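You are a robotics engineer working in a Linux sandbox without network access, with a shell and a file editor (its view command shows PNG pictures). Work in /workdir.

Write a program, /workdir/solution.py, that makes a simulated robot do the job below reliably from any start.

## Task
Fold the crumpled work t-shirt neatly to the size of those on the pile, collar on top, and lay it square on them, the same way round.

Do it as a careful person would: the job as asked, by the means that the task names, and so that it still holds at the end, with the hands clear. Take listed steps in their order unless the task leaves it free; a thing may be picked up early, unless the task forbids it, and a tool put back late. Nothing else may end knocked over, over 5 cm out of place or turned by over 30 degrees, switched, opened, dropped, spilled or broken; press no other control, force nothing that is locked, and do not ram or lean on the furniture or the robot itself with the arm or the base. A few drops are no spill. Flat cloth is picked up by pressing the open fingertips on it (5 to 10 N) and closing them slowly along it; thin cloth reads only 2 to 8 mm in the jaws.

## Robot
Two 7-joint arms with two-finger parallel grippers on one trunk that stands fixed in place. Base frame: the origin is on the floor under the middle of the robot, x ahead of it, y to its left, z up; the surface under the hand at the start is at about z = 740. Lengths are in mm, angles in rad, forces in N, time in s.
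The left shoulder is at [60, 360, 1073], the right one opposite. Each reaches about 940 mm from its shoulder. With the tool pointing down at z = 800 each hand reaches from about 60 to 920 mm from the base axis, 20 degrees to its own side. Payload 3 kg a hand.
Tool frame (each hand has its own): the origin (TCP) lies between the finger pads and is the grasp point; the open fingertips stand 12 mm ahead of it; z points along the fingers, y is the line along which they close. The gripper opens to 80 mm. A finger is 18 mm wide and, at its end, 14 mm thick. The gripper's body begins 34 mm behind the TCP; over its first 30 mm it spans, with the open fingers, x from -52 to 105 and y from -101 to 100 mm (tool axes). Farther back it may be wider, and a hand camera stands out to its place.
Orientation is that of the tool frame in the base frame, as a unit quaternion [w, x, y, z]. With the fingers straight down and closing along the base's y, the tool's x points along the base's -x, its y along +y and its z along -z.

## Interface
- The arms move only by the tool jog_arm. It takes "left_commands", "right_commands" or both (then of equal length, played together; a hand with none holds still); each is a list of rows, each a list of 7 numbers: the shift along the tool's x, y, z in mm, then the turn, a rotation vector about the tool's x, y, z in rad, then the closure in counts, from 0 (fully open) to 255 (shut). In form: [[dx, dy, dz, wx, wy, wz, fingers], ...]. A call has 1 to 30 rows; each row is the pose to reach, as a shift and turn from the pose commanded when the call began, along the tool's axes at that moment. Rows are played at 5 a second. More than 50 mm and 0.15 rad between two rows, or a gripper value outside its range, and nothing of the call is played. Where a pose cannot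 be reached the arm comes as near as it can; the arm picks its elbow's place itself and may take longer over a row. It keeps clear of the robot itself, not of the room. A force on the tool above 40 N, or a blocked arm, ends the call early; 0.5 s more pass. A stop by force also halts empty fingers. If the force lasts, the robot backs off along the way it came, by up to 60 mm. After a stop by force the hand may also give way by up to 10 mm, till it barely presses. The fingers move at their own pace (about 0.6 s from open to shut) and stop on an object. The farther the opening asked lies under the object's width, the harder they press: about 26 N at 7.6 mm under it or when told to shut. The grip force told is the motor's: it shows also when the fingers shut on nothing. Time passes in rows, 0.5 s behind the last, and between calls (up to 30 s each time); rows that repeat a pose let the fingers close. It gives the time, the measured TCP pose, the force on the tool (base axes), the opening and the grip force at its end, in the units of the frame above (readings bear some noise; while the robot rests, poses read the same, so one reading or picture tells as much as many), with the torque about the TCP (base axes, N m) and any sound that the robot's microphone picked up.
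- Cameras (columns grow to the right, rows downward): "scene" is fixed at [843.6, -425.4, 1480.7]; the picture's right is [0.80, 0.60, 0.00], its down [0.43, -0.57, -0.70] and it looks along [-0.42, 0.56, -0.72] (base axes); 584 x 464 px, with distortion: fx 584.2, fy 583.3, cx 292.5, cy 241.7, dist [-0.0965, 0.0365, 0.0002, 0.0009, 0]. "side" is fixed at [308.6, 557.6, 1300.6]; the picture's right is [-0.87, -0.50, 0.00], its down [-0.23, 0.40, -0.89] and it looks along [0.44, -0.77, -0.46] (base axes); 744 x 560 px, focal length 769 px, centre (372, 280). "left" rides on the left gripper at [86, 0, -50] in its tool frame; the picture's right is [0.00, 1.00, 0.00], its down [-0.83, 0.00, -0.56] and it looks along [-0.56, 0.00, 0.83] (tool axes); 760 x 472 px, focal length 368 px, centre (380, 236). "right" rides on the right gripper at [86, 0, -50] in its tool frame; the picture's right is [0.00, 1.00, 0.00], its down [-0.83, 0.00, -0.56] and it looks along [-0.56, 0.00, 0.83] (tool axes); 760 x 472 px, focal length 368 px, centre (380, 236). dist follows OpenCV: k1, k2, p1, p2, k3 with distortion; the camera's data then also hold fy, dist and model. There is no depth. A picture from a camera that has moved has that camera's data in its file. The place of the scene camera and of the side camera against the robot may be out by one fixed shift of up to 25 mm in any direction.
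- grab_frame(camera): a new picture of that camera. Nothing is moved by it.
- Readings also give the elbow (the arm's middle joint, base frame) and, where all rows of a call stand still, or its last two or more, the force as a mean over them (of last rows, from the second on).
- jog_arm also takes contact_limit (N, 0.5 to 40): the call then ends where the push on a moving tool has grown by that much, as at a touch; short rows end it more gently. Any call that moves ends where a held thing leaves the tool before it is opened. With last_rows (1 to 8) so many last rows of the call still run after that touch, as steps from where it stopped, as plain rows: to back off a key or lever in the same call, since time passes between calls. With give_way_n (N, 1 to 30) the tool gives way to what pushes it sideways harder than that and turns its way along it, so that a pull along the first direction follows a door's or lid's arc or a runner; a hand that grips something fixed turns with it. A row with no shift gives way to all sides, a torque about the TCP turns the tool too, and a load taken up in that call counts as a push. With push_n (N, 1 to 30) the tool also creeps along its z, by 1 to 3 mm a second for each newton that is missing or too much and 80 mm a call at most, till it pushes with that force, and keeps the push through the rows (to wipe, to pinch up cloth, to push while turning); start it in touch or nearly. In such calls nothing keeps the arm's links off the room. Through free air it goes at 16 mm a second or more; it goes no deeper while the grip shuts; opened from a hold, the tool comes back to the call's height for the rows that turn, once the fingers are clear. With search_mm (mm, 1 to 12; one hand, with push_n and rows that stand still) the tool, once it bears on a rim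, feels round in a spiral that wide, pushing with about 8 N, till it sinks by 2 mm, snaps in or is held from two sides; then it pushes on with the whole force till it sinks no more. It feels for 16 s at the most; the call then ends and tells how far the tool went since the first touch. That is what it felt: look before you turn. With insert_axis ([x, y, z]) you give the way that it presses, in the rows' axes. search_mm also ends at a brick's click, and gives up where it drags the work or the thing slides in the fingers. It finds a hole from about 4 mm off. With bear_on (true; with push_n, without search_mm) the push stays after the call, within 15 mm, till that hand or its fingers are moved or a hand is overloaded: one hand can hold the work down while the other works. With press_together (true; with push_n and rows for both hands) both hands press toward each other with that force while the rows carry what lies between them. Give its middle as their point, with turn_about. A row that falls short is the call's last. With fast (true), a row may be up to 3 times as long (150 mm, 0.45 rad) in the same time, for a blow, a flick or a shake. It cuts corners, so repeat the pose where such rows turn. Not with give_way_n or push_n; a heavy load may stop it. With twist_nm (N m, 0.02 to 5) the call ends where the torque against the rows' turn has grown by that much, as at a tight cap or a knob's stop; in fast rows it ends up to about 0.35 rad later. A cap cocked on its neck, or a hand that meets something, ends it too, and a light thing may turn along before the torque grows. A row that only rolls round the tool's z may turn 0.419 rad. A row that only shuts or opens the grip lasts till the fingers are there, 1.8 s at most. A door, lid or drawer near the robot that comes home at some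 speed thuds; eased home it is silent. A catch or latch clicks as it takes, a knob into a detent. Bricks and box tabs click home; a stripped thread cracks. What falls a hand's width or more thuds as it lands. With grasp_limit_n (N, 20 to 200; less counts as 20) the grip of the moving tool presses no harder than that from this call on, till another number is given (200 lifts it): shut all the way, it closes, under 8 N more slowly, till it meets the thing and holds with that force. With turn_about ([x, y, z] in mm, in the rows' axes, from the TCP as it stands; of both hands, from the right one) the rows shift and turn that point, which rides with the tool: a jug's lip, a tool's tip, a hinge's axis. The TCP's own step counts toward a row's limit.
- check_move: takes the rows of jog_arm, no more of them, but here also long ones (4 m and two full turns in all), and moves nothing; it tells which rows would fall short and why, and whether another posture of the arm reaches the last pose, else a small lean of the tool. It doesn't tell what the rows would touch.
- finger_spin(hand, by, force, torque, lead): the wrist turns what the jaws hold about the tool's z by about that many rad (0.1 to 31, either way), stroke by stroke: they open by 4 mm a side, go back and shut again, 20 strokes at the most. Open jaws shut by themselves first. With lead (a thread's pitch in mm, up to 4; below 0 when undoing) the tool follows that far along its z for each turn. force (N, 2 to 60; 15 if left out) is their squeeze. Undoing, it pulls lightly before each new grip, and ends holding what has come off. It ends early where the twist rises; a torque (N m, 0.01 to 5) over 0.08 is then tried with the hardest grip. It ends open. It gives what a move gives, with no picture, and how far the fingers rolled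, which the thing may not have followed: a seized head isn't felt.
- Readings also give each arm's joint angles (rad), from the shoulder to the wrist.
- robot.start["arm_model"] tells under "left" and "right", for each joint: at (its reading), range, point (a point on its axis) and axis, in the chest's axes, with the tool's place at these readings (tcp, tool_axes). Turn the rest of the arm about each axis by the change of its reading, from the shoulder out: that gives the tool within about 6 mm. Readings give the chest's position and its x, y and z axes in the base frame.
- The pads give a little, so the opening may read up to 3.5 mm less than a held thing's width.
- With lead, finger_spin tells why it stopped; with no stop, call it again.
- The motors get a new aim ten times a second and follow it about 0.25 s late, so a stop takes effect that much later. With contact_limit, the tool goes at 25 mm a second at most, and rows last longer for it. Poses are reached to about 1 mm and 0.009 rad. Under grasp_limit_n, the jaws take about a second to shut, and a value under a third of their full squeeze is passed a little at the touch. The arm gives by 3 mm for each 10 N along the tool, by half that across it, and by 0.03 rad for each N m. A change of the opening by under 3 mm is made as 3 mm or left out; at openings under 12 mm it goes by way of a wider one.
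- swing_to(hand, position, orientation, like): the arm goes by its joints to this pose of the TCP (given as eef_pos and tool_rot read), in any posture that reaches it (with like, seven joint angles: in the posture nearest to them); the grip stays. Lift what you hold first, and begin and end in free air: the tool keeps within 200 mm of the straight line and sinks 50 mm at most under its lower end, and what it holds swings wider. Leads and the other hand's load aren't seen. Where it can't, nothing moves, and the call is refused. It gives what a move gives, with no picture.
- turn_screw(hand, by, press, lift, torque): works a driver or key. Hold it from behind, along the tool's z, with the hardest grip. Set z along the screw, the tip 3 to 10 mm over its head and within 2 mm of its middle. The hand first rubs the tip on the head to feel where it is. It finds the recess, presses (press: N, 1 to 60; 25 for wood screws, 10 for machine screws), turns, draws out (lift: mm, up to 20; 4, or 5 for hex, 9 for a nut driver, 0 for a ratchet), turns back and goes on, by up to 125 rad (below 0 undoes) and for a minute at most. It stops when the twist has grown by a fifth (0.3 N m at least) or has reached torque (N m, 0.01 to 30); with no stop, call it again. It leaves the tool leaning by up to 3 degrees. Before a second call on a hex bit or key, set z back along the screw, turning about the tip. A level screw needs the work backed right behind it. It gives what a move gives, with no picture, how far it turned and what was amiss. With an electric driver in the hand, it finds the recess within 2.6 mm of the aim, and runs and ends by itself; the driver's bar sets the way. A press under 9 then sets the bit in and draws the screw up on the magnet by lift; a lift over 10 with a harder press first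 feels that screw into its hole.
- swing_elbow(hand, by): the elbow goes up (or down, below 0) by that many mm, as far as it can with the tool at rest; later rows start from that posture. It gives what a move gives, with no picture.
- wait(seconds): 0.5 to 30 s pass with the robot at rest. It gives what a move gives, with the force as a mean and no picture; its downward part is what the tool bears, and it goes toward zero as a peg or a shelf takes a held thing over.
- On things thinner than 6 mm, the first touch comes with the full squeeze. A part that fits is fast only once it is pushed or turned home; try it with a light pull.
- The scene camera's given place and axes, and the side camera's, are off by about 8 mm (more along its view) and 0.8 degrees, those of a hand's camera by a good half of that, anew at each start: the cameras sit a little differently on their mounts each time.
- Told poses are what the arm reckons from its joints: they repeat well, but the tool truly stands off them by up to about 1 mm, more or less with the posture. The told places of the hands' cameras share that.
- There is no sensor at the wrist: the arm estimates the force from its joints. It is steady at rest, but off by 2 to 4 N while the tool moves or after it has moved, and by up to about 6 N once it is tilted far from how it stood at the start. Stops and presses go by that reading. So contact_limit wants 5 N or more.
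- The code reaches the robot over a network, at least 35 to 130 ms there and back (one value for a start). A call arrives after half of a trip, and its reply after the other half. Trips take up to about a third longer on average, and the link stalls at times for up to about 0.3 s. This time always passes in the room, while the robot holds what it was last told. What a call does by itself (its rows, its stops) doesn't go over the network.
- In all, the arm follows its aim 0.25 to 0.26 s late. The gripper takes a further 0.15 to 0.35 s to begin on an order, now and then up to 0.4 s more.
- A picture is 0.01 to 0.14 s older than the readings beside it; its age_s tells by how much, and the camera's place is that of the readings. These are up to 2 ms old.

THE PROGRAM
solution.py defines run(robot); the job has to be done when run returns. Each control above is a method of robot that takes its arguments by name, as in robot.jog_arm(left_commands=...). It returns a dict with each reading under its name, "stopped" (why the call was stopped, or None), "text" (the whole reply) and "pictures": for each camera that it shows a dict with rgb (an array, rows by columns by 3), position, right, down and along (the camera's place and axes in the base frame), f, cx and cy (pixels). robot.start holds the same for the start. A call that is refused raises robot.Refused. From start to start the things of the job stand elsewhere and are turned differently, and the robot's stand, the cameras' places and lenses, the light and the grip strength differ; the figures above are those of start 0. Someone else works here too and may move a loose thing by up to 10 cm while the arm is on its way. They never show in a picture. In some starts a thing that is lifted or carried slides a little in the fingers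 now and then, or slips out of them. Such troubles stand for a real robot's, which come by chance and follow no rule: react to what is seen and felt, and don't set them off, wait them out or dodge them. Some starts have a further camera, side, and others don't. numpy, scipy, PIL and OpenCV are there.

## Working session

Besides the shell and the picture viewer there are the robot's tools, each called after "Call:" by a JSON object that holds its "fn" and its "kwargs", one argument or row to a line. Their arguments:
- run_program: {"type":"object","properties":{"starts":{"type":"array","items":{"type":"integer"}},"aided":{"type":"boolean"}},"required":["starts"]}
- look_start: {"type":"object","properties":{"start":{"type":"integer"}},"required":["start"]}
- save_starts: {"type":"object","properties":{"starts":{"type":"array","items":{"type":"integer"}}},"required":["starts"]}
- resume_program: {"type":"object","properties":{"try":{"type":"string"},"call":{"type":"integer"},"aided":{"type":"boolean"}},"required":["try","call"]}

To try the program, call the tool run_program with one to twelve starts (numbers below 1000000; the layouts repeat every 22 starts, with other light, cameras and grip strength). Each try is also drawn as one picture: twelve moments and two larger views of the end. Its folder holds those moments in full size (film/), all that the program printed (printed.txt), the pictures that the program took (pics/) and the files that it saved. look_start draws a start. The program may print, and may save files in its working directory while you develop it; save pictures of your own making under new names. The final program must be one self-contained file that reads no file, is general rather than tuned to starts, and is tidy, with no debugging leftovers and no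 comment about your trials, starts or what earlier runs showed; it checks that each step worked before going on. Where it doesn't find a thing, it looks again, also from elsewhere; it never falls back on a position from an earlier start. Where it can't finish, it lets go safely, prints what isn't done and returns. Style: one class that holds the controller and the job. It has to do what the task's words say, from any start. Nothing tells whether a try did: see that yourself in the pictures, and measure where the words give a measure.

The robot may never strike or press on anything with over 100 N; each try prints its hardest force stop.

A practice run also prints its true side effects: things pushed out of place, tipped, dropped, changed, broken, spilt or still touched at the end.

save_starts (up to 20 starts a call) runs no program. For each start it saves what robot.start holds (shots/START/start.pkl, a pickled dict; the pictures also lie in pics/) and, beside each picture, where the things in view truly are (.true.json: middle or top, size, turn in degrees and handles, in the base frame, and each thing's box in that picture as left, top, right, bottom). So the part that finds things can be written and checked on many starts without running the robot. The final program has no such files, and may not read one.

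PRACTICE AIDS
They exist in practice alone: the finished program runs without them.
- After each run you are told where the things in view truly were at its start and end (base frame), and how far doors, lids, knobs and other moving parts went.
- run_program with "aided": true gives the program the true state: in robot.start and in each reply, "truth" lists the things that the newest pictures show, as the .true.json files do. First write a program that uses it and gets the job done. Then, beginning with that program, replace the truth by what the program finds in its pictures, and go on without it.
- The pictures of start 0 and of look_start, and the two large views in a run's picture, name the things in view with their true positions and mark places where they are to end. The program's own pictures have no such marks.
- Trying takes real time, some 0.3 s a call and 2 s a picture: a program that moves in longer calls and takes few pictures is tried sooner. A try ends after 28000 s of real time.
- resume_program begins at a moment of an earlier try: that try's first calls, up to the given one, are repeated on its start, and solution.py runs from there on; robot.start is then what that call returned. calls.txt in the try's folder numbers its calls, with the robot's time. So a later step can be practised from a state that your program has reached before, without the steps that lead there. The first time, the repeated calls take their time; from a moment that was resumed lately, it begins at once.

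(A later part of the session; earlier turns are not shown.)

View /workdir/tmp/a.png

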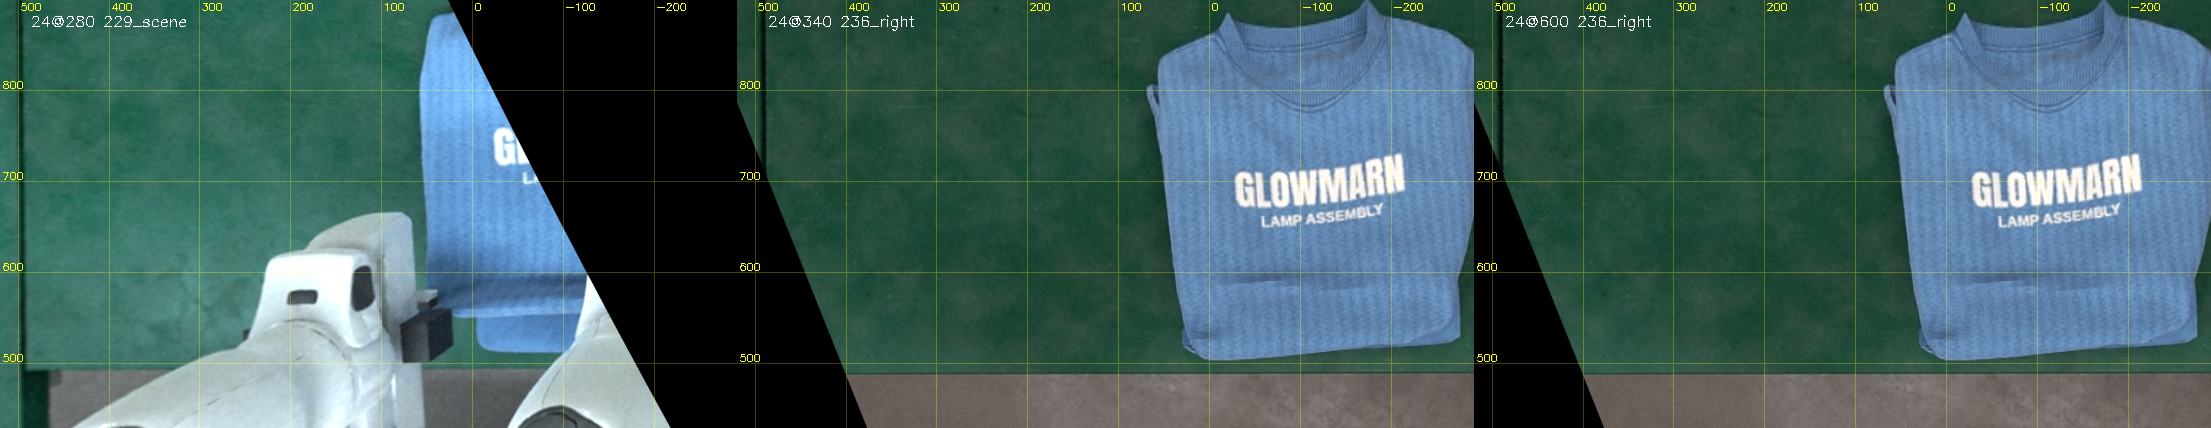

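View /workdir/tmp/v.png

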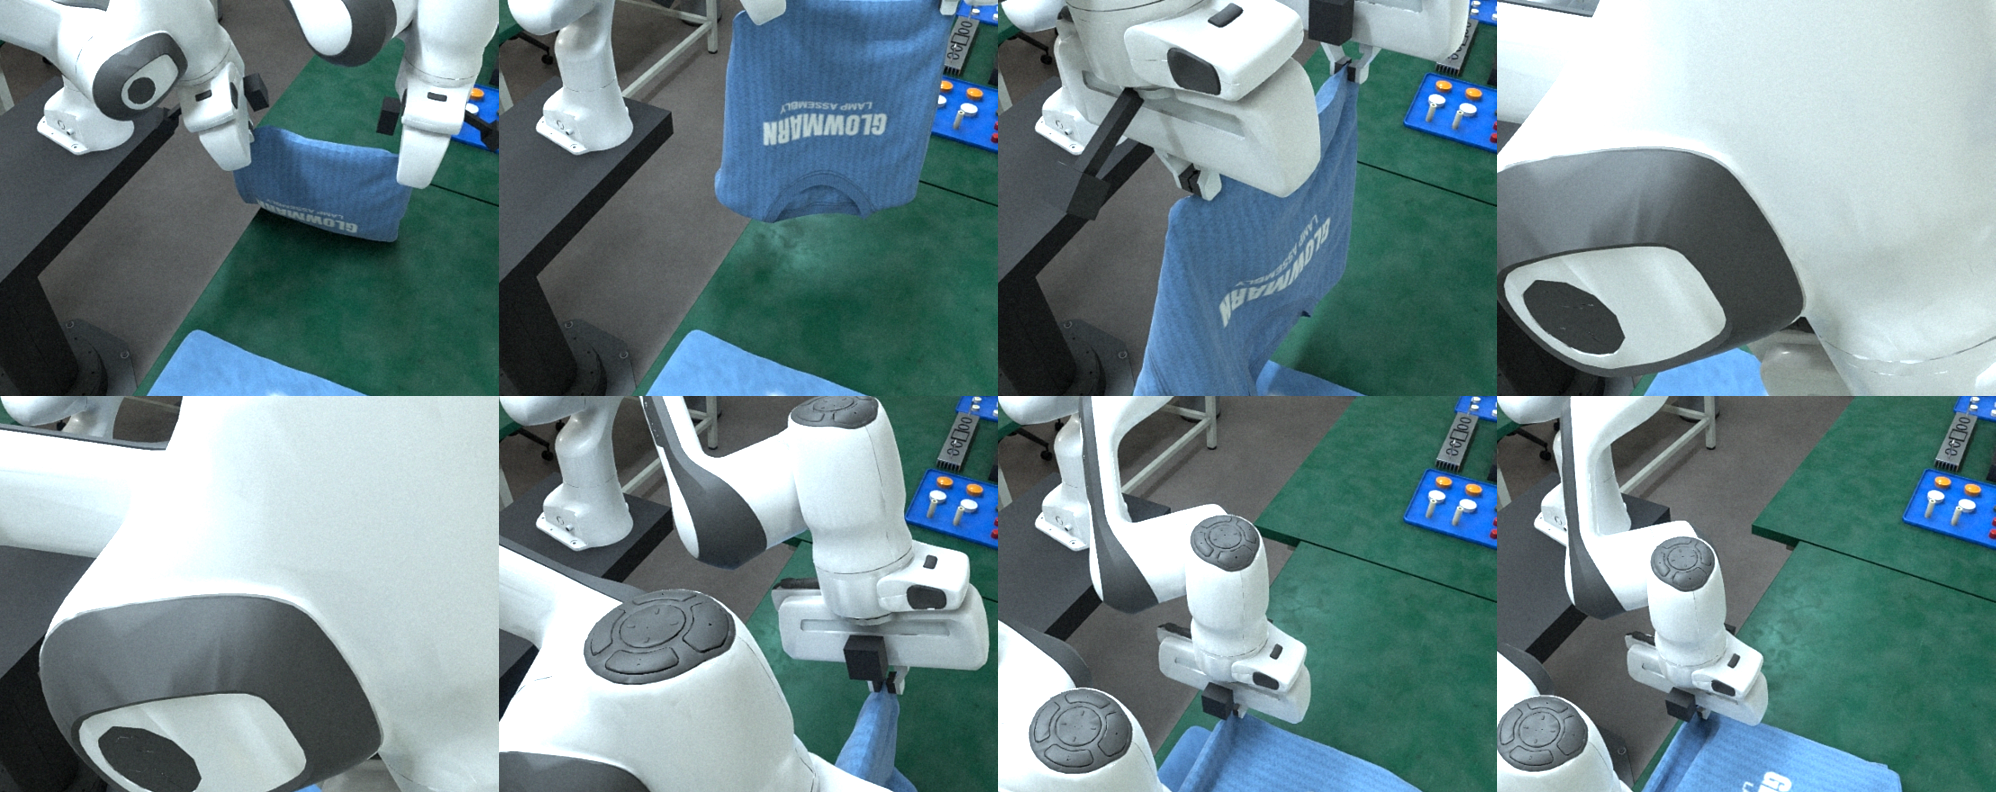

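```bash
cd /workdir && wc -l dev/main.py && sed -n 1,330p dev/main.py
```

```text
966 dev/main.py
"""Fold a crumpled t-shirt and lay it on the pile, with two arms and their hand cameras.

The shirt is untangled by hanging it from one hand after the other, laid face down across the
bench, folded at both sides and at the hem, and turned over onto the pile. Only one arm reaches
the pile, so the pile is slid between the arms for that step and slid back afterwards.

Lengths are in mm and angles in degrees, in the base frame. A hand's pose is its point, its yaw
and its lean: the angle of the fingers from straight down, as a vector that points their way.
"""
import itertools

import cv2
import numpy as np
from scipy import ndimage
from scipy.spatial.transform import Rotation

LEFT, RIGHT = 'left', 'right'
HANDS = (LEFT, RIGHT)
OTHER = {LEFT: RIGHT, RIGHT: LEFT}
SIDE = {LEFT: 1, RIGHT: -1}
OPEN, SHUT = 0, 255
UPRIGHT = (0., 0.)
DOWN = np.diag([-1., 1., -1.])

# Arm geometry.
SHOULDER = {LEFT: np.array([60., 360., 1073.]), RIGHT: np.array([60., -360., 1073.])}
TOOL_LENGTH, WRIST_OFFSET, ARM_LENGTH, FINGERTIP = 210., 88., 706., 12.
CAMERA = np.array([86., 0., -50.])

# Heights of the bench and of the top of the pile.
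BENCH, PILE_TOP = 740., 779.

# Plan view of the bench: its corner, the size of a cell and the number of cells.
MAP_CORNER, CELL, MAP_SHAPE = np.array([250., -950.]), 2., (450, 850)

# The flat shirt: its length, its neck opening, and distances from its middle line.
SHIRT_LENGTH, NECK_WIDTH, NECK_DEPTH = 660., 150., 20.
SIDE_SEAM, SLEEVE_TIP = 235., 352.

# A shirt on the pile: its size, and its middle as seen from the middle of its print.
PILE_LENGTH, PILE_WIDTH, PRINT_TO_MIDDLE = 372., 286., np.array([13., 2.])

# The folds are made a little tighter than that, since they relax when the shirt is lifted.
HALF_WIDTH, FOLDED_LENGTH = PILE_WIDTH / 2 - 3, PILE_LENGTH - 27

# No fresh attempt is begun after this many seconds.
PATIENCE = 1500.


class ShirtFolder:
    """The controller and the job. A step that does not work raises RuntimeError."""

    def __init__(self, robot):
        self.robot = robot
        self.state = robot.start
        self.grip = {h: round(SHUT * (1 - min(self.width(h), 80) / 80)) for h in HANDS}
        self.bias = {h: np.zeros(2) for h in HANDS}     # how far out each camera sees the bench
        self.edge = None        # x of the bench's front edge
        self.near = None        # x planned for the shirt's near fold
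        self.hem = None         # y planned for the shirt's hem
        self.pile = None        # the pile's middle and yaw, as last seen
        self.home = None        # where the pile belongs, while it is elsewhere
        self.loaded = False     # whether the shirt lies on the pile
        self.mark = PRINT_TO_MIDDLE, 0.     # the pile's middle and yaw from the print on top of it

    def note(self, *words):
        pass

    # ---------------------------------------------------------------- geometry

    @staticmethod
    def unit(angle):
        return np.array([np.cos(np.radians(angle)), np.sin(np.radians(angle))])

    @staticmethod
    def heading(vector):
        return np.degrees(np.arctan2(vector[1], vector[0]))

    @staticmethod
    def tool(yaw, lean):
        tilt = Rotation.from_rotvec(np.radians([lean[1], -lean[0], 0]))
        return (tilt * Rotation.from_euler('z', yaw, degrees=True)).as_matrix() @ DOWN

    @staticmethod
    def fingers(lean):
        """The way the fingers point."""
        tilt = np.radians(np.linalg.norm(lean))
        return np.append(np.radians(lean) * np.sinc(tilt / np.pi), -np.cos(tilt))

    def overreach(self, hand, point, lean):
        """By how much the arm is too short for a pose."""
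        axis = self.fingers(lean)
        arm = point - TOOL_LENGTH * axis - SHOULDER[hand]
        along = arm @ axis
        return np.hypot(along, np.linalg.norm(arm - along * axis) - WRIST_OFFSET) - ARM_LENGTH

    def reaches(self, hand, point, lean):
        return self.overreach(hand, point, lean) <= 0

    def reaching_lean(self, hand, point, lean):
        """The lean, bent away from the shoulder as far as the reach to a point needs."""
        if self.reaches(hand, point, lean):
            return np.array(lean, float)
        leans = np.linspace(lean, 80 * self.unit(self.heading(point - SHOULDER[hand])), 81)
        return min(leans, key=lambda bent: max(self.overreach(hand, point, bent), 0))

    def pinch_attitude(self, hand, spot, yaws, least_tilt=5.):
        """A yaw and a lean with which both fingertips reach a spot on the bench, or None."""
        for yaw in yaws:
            camera_down = self.unit(yaw) @ (spot - SHOULDER[hand][:2]) > 0
            for tilt in np.arange(least_tilt, 21 if camera_down else 36, 2.5):
                lean = tilt * self.unit(yaw if camera_down else yaw + 180)
                if self.reaches(hand, np.append(spot, BENCH) - FINGERTIP * self.fingers(lean), lean):
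                    return yaw, lean
        return None

    # ---------------------------------------------------------------- motion

    def position(self, hand):
        return np.array(self.state[hand + '_eef_pos'], float)

    def rotation(self, hand):
        w, x, y, z = self.state[hand + '_tool_rot']
        return Rotation.from_quat([x, y, z, w]).as_matrix()

    def attitude(self, hand):
        """The measured yaw, within the wrist's range, and the lean."""
        rotation = self.rotation(hand)
        lean = np.degrees(np.arccos(np.clip(-rotation[2, 2], -1, 1))) * self.unit(self.heading(rotation[:, 2]))
        yaw = self.heading((DOWN @ self.tool(0, lean).T @ rotation @ DOWN)[:, 0])
        lowest = -180 - SIDE[hand] * 60
        return (yaw - lowest) % 360 + lowest, lean

    def width(self, hand):
        return self.state[hand + '_grip_width']

    def holds(self, hand):
        return self.grip[hand] == SHUT and self.width(hand) > 1.3

    def jog(self, **arguments):
        try:
            self.state = self.robot.jog_arm(**arguments)
        except self.robot.Refused as refusal:
            raise RuntimeError(f'a move was refused: {refusal}') from refusal
        if self.state['stopped']:
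            raise RuntimeError(f"a move was stopped: {self.state['stopped']}")

    def rows(self, paths, step):
        """For each hand, the points and rotations of the rows that lead through its waypoints."""
        now = {h: np.hstack([self.position(h), *self.attitude(h)]) for h in paths}
        rows = [{h: (self.position(h), self.rotation(h)) for h in paths}]

        def add(start, goal, low, high, depth=0):
            row = {}
            for hand in paths:
                pose = start[hand] + high * (goal[hand] - start[hand])
                row[hand] = pose[:3], self.tool(pose[3], self.reaching_lean(hand, pose[:3], pose[4:]))
            turn = max(Rotation.from_matrix(rows[-1][h][1].T @ row[h][1]).magnitude() for h in paths)
            if turn > .14 and depth < 6:
                add(start, goal, low, (low + high) / 2, depth + 1)
                add(start, goal, (low + high) / 2, high, depth + 1)
            else:
                rows.append(row)

        for waypoints in zip(*paths.values()):
            goal = {h: np.hstack([old if new is None else new
                                  for old, new in zip(np.split(now[h], [3, 4]), (*waypoint, None, None))])
                    for h, waypoint in zip(paths, waypoints)}
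            count = max(np.ceil(max(np.linalg.norm((goal[h] - now[h])[:3]) / step,
                                    np.linalg.norm((goal[h] - now[h])[3:]) / 7.5, 1)) for h in paths)
            for k in np.arange(count):
                add(now, goal, k / count, (k + 1) / count)
            now = goal
        return rows[1:]

    def move(self, step=45., options=(), **paths):
        """Take the hands together through waypoints (point, yaw, lean); what is left out is kept."""
        rows = self.rows(paths, step)
        for first in range(0, len(rows), 30):
            part, commands = rows[first:first + 30], dict(options)
            for hand in paths:
                start, turned = self.position(hand), self.rotation(hand)
                commands[hand + '_commands'] = [
                    [*(turned.T @ (row[hand][0] - start)).tolist(),
                     *Rotation.from_matrix(turned.T @ row[hand][1]).as_rotvec().tolist(), self.grip[hand]]
                    for row in part]
            self.jog(**commands)
            for hand in paths:
                if np.linalg.norm(self.position(hand) - part[-1][hand][0]) > 25:
                    raise RuntimeError(f'the {hand} hand did not reach {part[-1][hand][0].round()}')

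    def shift(self, hand, *offset):
        return self.position(hand) + offset

    def set_grips(self, hands, closures, **options):
        self.grip.update({h: int(closures[-1]) for h in hands})
        self.jog(**{h + '_commands': [[0, 0, 0, 0, 0, 0, int(c)] for c in closures] for h in hands}, **options)

    def swing(self, hand, point, yaw, lean=UPRIGHT):
        """Bring an empty hand through free air to a pose, in an easy posture."""
        point = np.array(point, float)
        lean = self.reaching_lean(hand, point, lean)
        bearing = np.radians(self.heading(point - SHOULDER[hand]))
        x, y, z, w = Rotation.from_matrix(self.tool(yaw, lean)).as_quat().tolist()
        posture = [-SIDE[hand] * bearing, .5, 0, 2, 0, .9, -SIDE[hand] * (bearing - np.radians(yaw))]
        try:
            self.state = self.robot.swing_to(hand=hand, position=point.tolist(), orientation=[w, x, y, z],
                                             like=[float(q) for q in posture])
        except self.robot.Refused:
            self.note('swing refused', hand, point, yaw, lean)
            self.move(**{hand: [(point, yaw, lean)]})
        if self.state['stopped']:
            raise RuntimeError(f"a swing was stopped: {self.state['stopped']}")

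    def park(self, hand):
        place = np.array([400., SIDE[hand] * 540., 1150.])
        if np.linalg.norm(self.position(hand) - place) > 20 and not self.holds(hand):
            self.swing(hand, place, -SIDE[hand] * 45)

    def press(self, hands, closures):
        """Work the fingers while their tips press on the cloth. A fingertip that rubs on the bare
        bench can stop the call, which is then taken up again."""
        for _ in range(3):
            try:
                return self.set_grips(hands, closures, push_n=7)
            except RuntimeError:
                closures = closures[-1:] * 2
        self.set_grips(hands, closures)

    def pinch(self, targets, opening=40., height=BENCH + 2):
        """Pinch up cloth. For each hand, targets has a spot, the way further into the cloth from
        there, and the choice of attitudes. A hand that catches too little tries again further in."""
        hands, spots = list(targets), {}
        for attempt, enough in enumerate((2., 1.9, 1.6)):
            closure, paths = round(SHUT * (1 - (opening + 8 * attempt) / 80)), {}
            for hand in hands:
                spot, inward, *choice = targets[hand]
                spots[hand] = spot + 7 * attempt * np.asarray(inward) / np.linalg.norm(inward)
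                attitude = self.pinch_attitude(hand, spots[hand], *choice)
                if attitude is None:
                    raise RuntimeError(f'the {hand} hand cannot reach the cloth at {spot.round()}')
                point = np.append(spots[hand], height) - FINGERTIP * self.fingers(attitude[1])
                paths[hand] = [(point + [0, 0, rise], *attitude) for rise in (120, 70, 35, 15, 6)]
                self.grip[hand] = closure
            for hand in hands if attempt == 0 else ():
                self.swing(hand, *paths[hand][0])
            self.move(**{h: paths[h][2 if attempt else 1:] for h in hands})
            self.press(hands, [closure] * 4)
            self.press(hands, [(closure + SHUT) // 2, SHUT, SHUT])
            hands = [h for h in hands if self.width(h) < enough]
            if not hands:
                return spots
            self.note('missed', hands)
            self.grip.update({h: closure for h in hands})
            self.move(**{h: [(self.shift(h, 0, 0, rise),) for rise in (2, 3, 4, 5, 30)] for h in hands})
        raise RuntimeError(f'the {hands[0]} hand did not catch the cloth')

    def carry(self, step=45., **paths):
        self.move(step, **paths)
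        for hand in paths:
            if not self.holds(hand):
                raise RuntimeError(f'the cloth slipped from the {hand} hand')

    def let_go(self, *hands):
        """Open a little, so as not to spread the cloth, and rise clear of it."""
        self.set_grips(hands, [145] * 3)
        self.move(**{h: [(self.shift(h, 0, 0, 90),)] for h in hands})

    def tension(self):
        self.set_grips(HANDS, [SHUT] * 3)
        return (self.state['right_ft_force'][1] - self.state['left_ft_force'][1]) / 2

    def stretch(self, most, step):
        """Widen the slack cloth between the hands until it pulls; returns the span."""
        slack = self.tension()
        while (span := self.position(LEFT)[1] - self.position(RIGHT)[1]) < most:
            self.carry(12, left=[(self.shift(LEFT, 0, step, 0),)])
            pull = self.tension() - slack
            self.note('pull', span + step, pull)
            if pull > 2.5:
                return span + step
        return span

    @staticmethod
    def arc(start, end, rise, yaw, lean, tilt, count=6):
        """Waypoints of a low arc that folds cloth over towards the robot."""
        angles = np.pi * np.arange(1, count + 1) / count
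        return [(np.append(start + t * (end - start), BENCH + 24 + rise * np.sin(angle)), yaw,
                 (1 - t) * lean + t * np.array([tilt, 0.]))
                for angle, t in zip(angles, (1 - np.cos(angles)) / 2)]

    # ---------------------------------------------------------------- vision

    def picture(self, hand):
        picture = self.robot.grab_frame(camera=hand)['pictures'][hand]
        error = np.append(self.bias[hand] @ self.axes(self.attitude(hand)[0]), 0)
        return {**picture, 'position': picture['position'] - error}

    def calibrate(self, hand, spot, height):
        """Look straight down on a garment twice from one place, with the hand turned half round
        in between. The camera's error turns with the hand, and so moves the garment."""
        self.park(OTHER[hand])
        column, views = int((spot[1] - MAP_CORNER[1]) / CELL), []
        for yaw in (SIDE[hand] * 90, -SIDE[hand] * 90):
            lean = -28 * self.unit(yaw)
            self.swing(hand, [min(spot[0], 600), spot[1], 1320] - self.tool(yaw, lean) @ CAMERA, yaw, lean)
            views.append(self.classify(self.picture(hand), height)[0][:, column - 100:column + 100].astype(np.float32))
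        misfit = cv2.matchTemplate(views[0], views[1][16:-16, 16:-16], cv2.TM_SQDIFF)
        shift = CELL * (np.array(np.unravel_index(misfit.argmin(), misfit.shape)) - 16)
        if misfit.min() < .1 * views[1].sum() and np.abs(shift).max() < 16 * CELL:
            self.bias[hand] = self.axes(SIDE[hand] * 90) @ shift / 2
        self.note('bias', hand, self.bias[hand], misfit.min() / views[1].sum())

    def look(self, hand, x, y, z=1330.):
        """A picture of the bench from above, with the other hand out of the way."""
        self.park(OTHER[hand])
        self.swing(hand, [x, y, z], 0, (-12., 0.))
        return self.picture(hand)

    @staticmethod
    def cells():
        return MAP_CORNER + CELL * np.stack(np.indices(MAP_SHAPE), -1)

    def classify(self, picture, height):
        """Plan views at a height of where a picture shows cloth, the bench, and white print."""
        rays = np.dstack([self.cells(), np.full(MAP_SHAPE, height)]) - np.asarray(picture['position'])
        depth = np.maximum(rays @ picture['along'], 1.)
        column = picture['f'] * (rays @ picture['right']) / depth + picture['cx'] - .5
        row = picture['f'] * (rays @ picture['down']) / depth + picture['cy'] - .5
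        smooth = cv2.GaussianBlur(np.asarray(picture['rgb'], np.float32), (0, 0), .8)
```

```bash
cd /workdir && sed -n 330,680p dev/main.py
```

```text
        smooth = cv2.GaussianBlur(np.asarray(picture['rgb'], np.float32), (0, 0), .8)
        rgb = cv2.remap(smooth, column.astype(np.float32), row.astype(np.float32), cv2.INTER_LINEAR)
        light = rgb.sum(2) + 1
        red, green, blue = np.moveaxis(rgb, 2, 0) / light
        bench = (green - blue > .03) & (red < .28) & (light > 25)
        if bench.sum() < 2000:
            raise RuntimeError('the bench is not in view')
        bluish = (blue - green > .1 - np.median((green - blue)[bench])) & (blue - red > .08) & (light > 60)
        plastic = ndimage.binary_opening(bluish & (red < .15) & (blue - green > .18), iterations=2)
        cloth = bluish & ~ndimage.binary_dilation(plastic, iterations=12)
        cloth = ndimage.binary_opening(ndimage.binary_closing(cloth))
        filled = ndimage.binary_fill_holes(cloth)
        white = filled & ~cloth & (light > (np.median(light[cloth]) if cloth.any() else 0))
        return filled, bench, white

    @staticmethod
    def area(mask):
        return mask.sum() * CELL ** 2

    @staticmethod
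    def parts(mask):
        """The connected parts of a plan view that could be a garment, the largest first."""
        labels, count = ndimage.label(mask)
        areas = np.bincount(labels.ravel(), minlength=count + 1)[1:] * CELL ** 2
        return [labels == k + 1 for k in np.argsort(-areas) if areas[k] > 8000]

    @staticmethod
    def outline(mask):
        contours, _ = cv2.findContours(mask.astype(np.uint8), cv2.RETR_EXTERNAL, cv2.CHAIN_APPROX_NONE)
        points = MAP_CORNER + CELL * max(contours, key=len)[:, 0, ::-1]
        return ndimage.gaussian_filter1d(points, 1.2, axis=0, mode='wrap')

    @staticmethod
    def farthest(points, direction):
        if not len(points):
            raise RuntimeError('the shirt has not the shape that was expected')
        return points[np.argmax(points @ np.asarray(direction, float))]

    def inside(self, mask, point, radius):
        """The middle of the cloth that lies within a radius of a point on its outline."""
        cells = self.cells()[mask]
        return cells[np.linalg.norm(cells - point, axis=1) < radius].mean(0)

    def extent(self, mask, axis, at, half=12.):
        """Where a plan view begins and ends along an axis, in a band at a place on the other axis."""
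        first, last = np.round((np.array([at - half, at + half]) - MAP_CORNER[1 - axis]) / CELL).astype(int)
        band = np.moveaxis(mask, axis, 0)[:, first:last + 1]
        band = band[:, band.any(0)]
        if not band.size:
            raise RuntimeError('the shirt has not the shape that was expected')
        ends = np.median(np.argmax(band, 0)), len(band) - 1 - np.median(np.argmax(band[::-1], 0))
        return MAP_CORNER[axis] + CELL * np.array(ends)

    def neck(self, mask, facing, within, worst):
        """The two collar tips, the farther first, of a neck opening that faces about a heading.
        None if no hollow of the outline fits better than the worst score."""
        points = self.outline(mask)
        hull = np.sort(cv2.convexHull(points.astype(np.float32), returnPoints=False)[:, 0])
        best = worst, None
        for first, last in zip(hull, np.append(hull[1:], hull[0] + len(points))):
            pocket = points[np.arange(first, last + 1) % len(points)]
            chord = np.linalg.norm(pocket[-1] - pocket[0])
            if chord < 100:
                continue
            along = (pocket[-1] - pocket[0]) / chord
            outward = np.array([along[1], -along[0]])
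            outward *= np.sign(outward @ (pocket[0] - points.mean(0)))
            share = (pocket - pocket[0]) @ along / chord
            misfit = (pocket[0] - pocket) @ outward - 4 * NECK_DEPTH * share * (1 - share)
            score = abs(chord - NECK_WIDTH) / 12 + np.sqrt(np.mean(misfit ** 2)) / 1.8
            if score < best[0] and outward @ self.unit(facing) > self.unit(within)[0]:
                best = score, sorted(pocket[[0, -1]], key=lambda tip: -tip[0])
        self.note('neck', best)
        return best[1]

    def along_outline(self, points, start, distance, heading):
        """The point of an outline at a distance from a start, most nearly along a heading."""
        return self.farthest(points[np.abs(np.linalg.norm(points - start, axis=1) - distance) < 2.5], self.unit(heading))

    def rectangle(self, mask, along=0.):
        """Centre, yaw, length and width of a folded garment that lies about along a heading."""
        points = self.outline(mask)

        def box(yaw):
            axes = self.axes(yaw)
            local = points @ axes.T
            low, high = local.min(0), local.max(0)
            gap = np.minimum(local - low, high - local).min(1)
            return np.minimum(gap, 25).mean(), (low + high) / 2 @ axes, yaw, *(high - low)

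        return min((box(yaw) for yaw in along + np.arange(-40, 40.1, .5)), key=lambda fit: fit[0])[1:]

    def axes(self, yaw):
        return np.array([self.unit(yaw), self.unit(yaw + 90)])

    def footprint(self, margin):
        local = np.abs((self.cells() - self.pile[0]) @ self.axes(self.pile[1]).T)
        return (local < np.array([PILE_LENGTH, PILE_WIDTH]) / 2 + margin).all(2)

    def see_print(self, picture):
        """The middle and the yaw of the print on top of the pile, if the picture shows it."""
        cloth, _, white = self.classify(picture, PILE_TOP + 22 * self.loaded)
        found = []
        for part in self.parts(cloth):
            centre, _, length, width = self.rectangle(part)
            cells = self.cells()[white & part]
            cells = cells[np.linalg.norm(cells - centre, axis=1) < 150]
            if (-80 < length - PILE_LENGTH < 90 and -60 < width - PILE_WIDTH < 90
                    and self.area(part) > .75 * length * width and len(cells) * CELL ** 2 > 1500):
                narrow = np.linalg.eigh(np.cov(cells.T))[1][:, 0]
                found.append((cells.mean(0), (self.heading(narrow) + 90) % 180 - 90))
        return min(found, key=lambda pose: pose[0][1]) if found else None

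    def find_print(self):
        """Look for the pile where it was last seen, then along the bench. Returns the picture and
        the middle and the yaw of the print on top."""
        places = [(560., -450.), (540., -150.), (600., -650.)]
        if self.pile is not None:
            places.insert(0, (np.clip(self.pile[0][0] - 90, 500, 700), min(self.pile[0][1], -50)))
        for x, y in places:
            picture = self.look(RIGHT, x, y, 1270.)
            pose = self.see_print(picture)
            if pose is not None:
                return picture, *pose
        raise RuntimeError('the pile was not found')

    def find_pile(self):
        picture, middle, yaw = self.find_print()
        self.pile = middle + self.mark[0] @ self.axes(yaw), yaw + self.mark[1]
        self.note('pile', self.pile)
        return picture

    def see_shirt(self, picture, height=BENCH + 5):
        """Plan views of the shirt and of its print, or None."""
        cloth, _, white = self.classify(picture, height)
        pile = self.footprint(25)
        parts = [part for part in self.parts(cloth) if (part & pile).sum() < .6 * part.sum()]
        parts = self.parts(parts[0] & ~pile) if parts else []
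        return (parts[0], white & parts[0]) if parts else None

    def find_shirt(self, height=BENCH + 5):
        """Look down on the shirt, from elsewhere too if it does not show."""
        for hand, x, y in ((LEFT, 560., 240.), (RIGHT, 540., -100.), (LEFT, 480., 450.)):
            seen = self.see_shirt(self.look(hand, x, y), height)
            if seen is not None:
                return seen
        raise RuntimeError('the shirt was not found')

    def find_edge(self):
        """Find the bench's front edge, and choose how near to it the shirt is folded."""
        y = self.pile[0][1] + 150
        cloth, bench, _ = self.classify(self.look(RIGHT, 510., y, 1270.), BENCH)
        self.edge = self.extent(ndimage.binary_opening(cloth | bench, iterations=4), 0, y, 150)[0]
        self.near = float(np.clip(self.edge - 5, 440, max(480, self.edge - 38)))

    def choose_place(self):
        """Choose where the hem is to lie: clear of the pile, and within the left hand's reach."""
        centre, yaw = self.pile
        pile_side = centre[1] + (PILE_WIDTH + PILE_LENGTH * abs(self.unit(yaw)[1])) / 2
        left_limit = SHOULDER[LEFT][1] - np.sqrt(860 ** 2 - (self.near + 230 - SHOULDER[LEFT][0]) ** 2)
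        self.hem = max(-200., pile_side + 70, left_limit)
        self.note('edge', self.edge, 'near', self.near, 'hem', self.hem)

    # ---------------------------------------------------------------- untangling

    def take_heap(self, end):
        """Take the shirt in the left hand: at its collar's end if that shows, else at the given
        end, which is 1 for the left and -1 for the right."""
        shirt, _ = self.find_shirt(BENCH + 12)
        points = self.outline(shirt)
        tips = self.neck(shirt, 0, 180, 3.5)
        if tips is not None:
            end = -1 if np.mean(tips, 0)[1] < points[:, 1].mean() - 50 else 1
        points = points[(points[:, 0] > self.edge + 15) & (np.linalg.norm(points - SHOULDER[LEFT][:2], axis=1) < 830)]
        tip = self.farthest(points, [0, end])
        spot = self.inside(shirt, tip, 50)
        self.note('heap', end, spot)
        self.pinch({LEFT: (spot, spot - tip, [-90, -180, -45])}, 50., BENCH + 6)

    def hang_and_trail(self, hand, x, end_y, height):
        """Let the shirt hang from a hand and trail it over the bench, its lowest point last."""
        side, start = SIDE[hand], self.position(hand)
        yaw, top = -side * 90, np.array([x, end_y - side * 430, 1540])
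        while not self.reaches(hand, top, self.reaching_lean(hand, top, (60, -side * 25))):
            top += [0, side * 10, -2]
        self.carry(**{hand: [([*start[:2], max(start[2], BENCH + 220)], yaw),
                             ([x, (start[1] + top[1]) / 2, 1300], yaw, (40, 0)), (top, yaw, (60, -side * 25))]})
        self.set_grips([hand], [SHUT] * 3)
        self.carry(35, **{hand: [([x, end_y - side * 130, height + 90], yaw, (45, 0)),
                                 ([x, end_y, height], yaw, (30, 0))]})

    def find_tail(self, hand, x, held_y):
        """The tip of the shirt that trails on the bench towards this hand's side, and a spot just
        inside it. None if the shirt does not come down to the bench."""
        side = SIDE[hand]
        for distance in (375, 495):
            self.swing(hand, [x - 20, held_y + side * distance, 1020], -side * 90, (0, side * 20))
            seen = self.see_shirt(self.picture(hand))
            if seen is None:
                return None
            tip = self.farthest(self.outline(seen[0]), [0, side])
            self.note('tail', hand, tip)
            if side * (tip[1] - held_y) < distance + 170:
                return (tip, self.inside(seen[0], tip, 27)) if side * (tip[1] - held_y) > 90 else None
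        return None

    def take_lowest(self, hand):
        """Take the lowest point of the shirt as it hangs from the other hand."""
        holder, x = OTHER[hand], max(580., self.edge + 90)
        y = 400. if holder == LEFT else self.hem - 40
        for height in (1250., 1040.):
            self.park(hand)
            self.hang_and_trail(holder, x, y, height)
            tail = self.find_tail(hand, x, y)
            if tail is not None:
                tip, spot = tail
                return self.pinch({hand: (spot, spot - tip, -SIDE[hand] * np.array([90, 65, 40]))}, 36.)
        raise RuntimeError('the lowest point of the shirt was not found')

    def lay_diagonal(self):
        """Stretch the shirt between the hands and lay it out; the right hand keeps its corner."""
        self.carry(left=[(self.shift(LEFT, 0, 0, 150),), ([640, self.hem + 610, 1280], -90, (30, 0))],
                   right=[(self.shift(RIGHT, 0, 0, 150 * (self.position(RIGHT)[2] < 900)),),
                          ([640, self.hem, 1280], 90, (30, 0))])
        y = {RIGHT: self.hem, LEFT: self.hem + self.stretch(730, 30)}
        near = float(np.clip(self.edge - 20, 440, 510))
        for step, *points in ((45, (900, 1270, 60)), (35, (910, 1200, 55), (near + 70, 830, 0), (near, 775, 0))):
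            self.carry(step, **{h: [([x, y[h], z], None, (tilt, 0)) for x, z, tilt in points] for h in HANDS})
        self.let_go(LEFT)

    def edge_target(self, points, start, distances, heading, turns=(90, 80, 70)):
        """A pinch of the left hand across the shirt's far edge, at the first of some distances
        from a start that is within reach. Returns that distance and the target."""
        for distance in distances:
            before, point, after = (self.along_outline(points, start, distance + d, heading) for d in (-30, 0, 30))
            normal = (self.heading(after - before) + 135) % 180 - 45
            target = point - 15 * self.unit(normal), -self.unit(normal), normal - np.array(turns)
            if self.pinch_attitude(LEFT, target[0], target[2]):
                break
        self.note('edge target', distance, target)
        return distance, target

    def take_side(self):
        """Laid out by a hem corner and the opposite sleeve, the shirt shows its other sleeve at the
        far side. Take the shoulder next to that, and lay the shirt out by it and the hem corner."""
        self.swing(LEFT, [560, self.hem + 480, 1280], 0, (-10, 0))
        shirt, _ = self.see_shirt(self.picture(LEFT)) or self.find_shirt()
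        if self.neck(shirt, -40, 50, 3.5) is not None:
            self.let_go(RIGHT)
            raise RuntimeError('the shirt lies with its collar to the right')
        points, corner = self.outline(shirt), self.position(RIGHT)[:2]
        sleeve = self.farthest(points[np.linalg.norm(points - corner, axis=1) > 500], [1, -.4])
        distance, target = self.edge_target(points, sleeve, (215, 240, 265), 90)
        self.note('shoulder', sleeve, np.linalg.norm(sleeve - corner), np.linalg.norm(target[0] - corner))
        hollow = np.linalg.norm(self.cells()[shirt] - (sleeve + target[0]) / 2, axis=1).min()
        if not (hollow < 8 and np.linalg.norm(sleeve - corner) < 610 and 560 < np.linalg.norm(target[0] - corner) < 700):
            raise RuntimeError('the shoulder does not show on the spread shirt')
        self.pinch({LEFT: target})

        # The other hem corner may lie across the held side. It slides off while that hangs steep.
        steep = np.array([640., self.hem + 310, 1310.])
        self.carry(left=[(self.shift(LEFT, -10, 0, 100),), (steep, 0, (30, 0)),
                         *[(steep + [0, 0, drop],) for drop in (-40, 0) * 3]],
                   right=[(self.shift(RIGHT, 10, 10, 10),), *[([570, self.hem + 60, 800],)] * 7])
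        self.lift_by_side(565)
        self.lay_by_side(self.stretch(620, 20), 365 - .9 * distance, min(self.near + HALF_WIDTH, 600))

    def spread(self, end):
        """From a heap, or from whichever hand still holds the shirt, to the shirt lying flat."""
        if not self.holds(RIGHT):
            if not self.holds(LEFT):
                self.take_heap(end)
                self.carry(left=[(self.shift(LEFT, 0, 0, 60),)])
                self.find_pile()
                self.choose_place()
            self.take_lowest(RIGHT)
            self.carry(right=[(self.shift(RIGHT, 0, 0, 120),)])
        self.set_grips([LEFT], [OPEN] * 3)
        self.take_lowest(LEFT)
        self.lay_diagonal()
        self.take_side()

    # ---------------------------------------------------------------- folding

    def lift_by_side(self, span):
        """Hang the shirt from a shoulder in the left hand and a hem corner in the right."""
        y = {RIGHT: self.hem + 18, LEFT: self.hem + 18 + span}
        self.carry(**{h: [([640, y[h], 1370 + 15 * (h == RIGHT)], None, (30, 0))] for h in HANDS})

    def lay_by_side(self, span, shoulder, middle):
        """Draw the hanging shirt flat towards the robot, its middle line to an x, and fold the held
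        side back onto it. The left hand holds it as far from its middle line as shoulder says."""
        y = {RIGHT: self.hem + 18, LEFT: self.hem + 18 + span}
        turn = {LEFT: middle - shoulder + 24, RIGHT: middle - SIDE_SEAM + 28}
        self.carry(35, **{h: [([x, y[h], z + 15 * (h == RIGHT)], None, (tilt, 0))
                              for x, z, tilt in ((880, 1370, 65), (940, 1290, 70))] for h in HANDS})
        self.carry(35, **{h: [([min(940, middle + 300), y[h], 1190], None, (50, 0)),
                              ([turn[h] + 150, y[h], 860], None, UPRIGHT),
                              ([turn[h], y[h], BENCH + 35],)] for h in HANDS})
        back = {h: max(2 * (self.near + 4 - turn[h]), 40) for h in HANDS}
        self.carry(20, **{h: [([turn[h] + share * back[h], y[h], BENCH + 33 + rise * back[h]], None, (tilt, 0))
                              for share, rise, tilt in ((.1, .23, 0), (.47, .36, 0), (.85, .19, -15), (1, 0, -15))]
                          for h in HANDS})
        self.let_go(*HANDS)

    def landmarks(self, shirt):
        """The middle of the neck, or None, and the shoulder and the hem corner on the far side."""
        points, tips, neck = self.outline(shirt), self.neck(shirt, 90, 30, 4.), None
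        hem = self.farthest(points, [1, -1.2])
        if tips is None:
            sleeve = self.farthest(points[points[:, 1] > hem[1] + 400], [1, .1])
            shoulder = self.along_outline(points, sleeve, 200, 120)
        else:
            neck = tips[0] + NECK_WIDTH / 2 * self.unit(self.heading(tips[1] - tips[0]))
            shoulder = self.along_outline(points, tips[0], 138, 20)
        self.note('marks', neck, shoulder, hem, 'area', self.area(shirt))
        if not (530 < np.linalg.norm(hem - shoulder) < 690 and abs(hem[0] - shoulder[0]) < 170 and self.area(shirt) > 14e4):
            raise RuntimeError('the shirt does not lie flat')
        return neck, shoulder, hem

    def lies_ready(self, shirt, neck, hem):
        """Whether the shirt lies smooth and straight, with its near side folded to the right width."""
        near, far = np.transpose([self.extent(shirt, 0, neck[1] - v) for v in (100, 220, 340, 460, 580)]) - neck[0]
        self.note('flat', near, far, hem - neck)
        return (115 < -near[:3].min() < 162 and np.ptp(near[:3]) < 22 and near[3:].min() > near[:3].min() - 12
                and np.abs(far[2:] - SIDE_SEAM).max() < 40 and abs(neck[1] - hem[1] - SHIRT_LENGTH - 15) < 45)

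    def turn_face_down(self):
        """Turn the shirt over by its far side until it lies ready, with the print underneath."""
        for turns in range(6):
            shirt, white = self.find_shirt()
            neck, shoulder, hem = self.landmarks(shirt)
            face_up = self.area(white) > 600
            self.note('white', self.area(white))
            if turns and not face_up and neck is not None and self.lies_ready(shirt, neck, hem):
                return shirt, neck, shoulder, hem
            spots = self.pinch({LEFT: (shoulder + [-6, -15], [-.4, -1], [0, -180]),
                                RIGHT: (hem + [-14, 16], [-.4, 1], [0, 180])})
            span = np.linalg.norm(spots[LEFT] - spots[RIGHT]) + 25
            self.carry(**{h: [(self.shift(h, -10, 0, 100),), ([620, spots[h][1], 1150], None, (20, 0))] for h in HANDS})
            self.lift_by_side(span)
            self.lay_by_side(span, 195, min(self.near + HALF_WIDTH, np.inf if face_up else 600))
        raise RuntimeError('the shirt does not come to lie smooth and face down')

    def fold_far_side(self, shirt, neck, shoulder, hem):
        """Fold the far side in by its sleeve and its hem corner, so that the strip has its width
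        and the neck is in its middle."""
        near = self.extent(shirt, 0, neck[1] - 220, 100)[0]
        fold = neck[0] + HALF_WIDTH + .7 * (HALF_WIDTH - (neck[0] - near))
        _, sleeve = self.edge_target(self.outline(shirt), shoulder, (110, 90, 70, 50), 20, (260,))
        spots, paths = self.pinch({LEFT: sleeve, RIGHT: (hem + [-14, 16], [-.4, 1], [180], -10)}), {}
```

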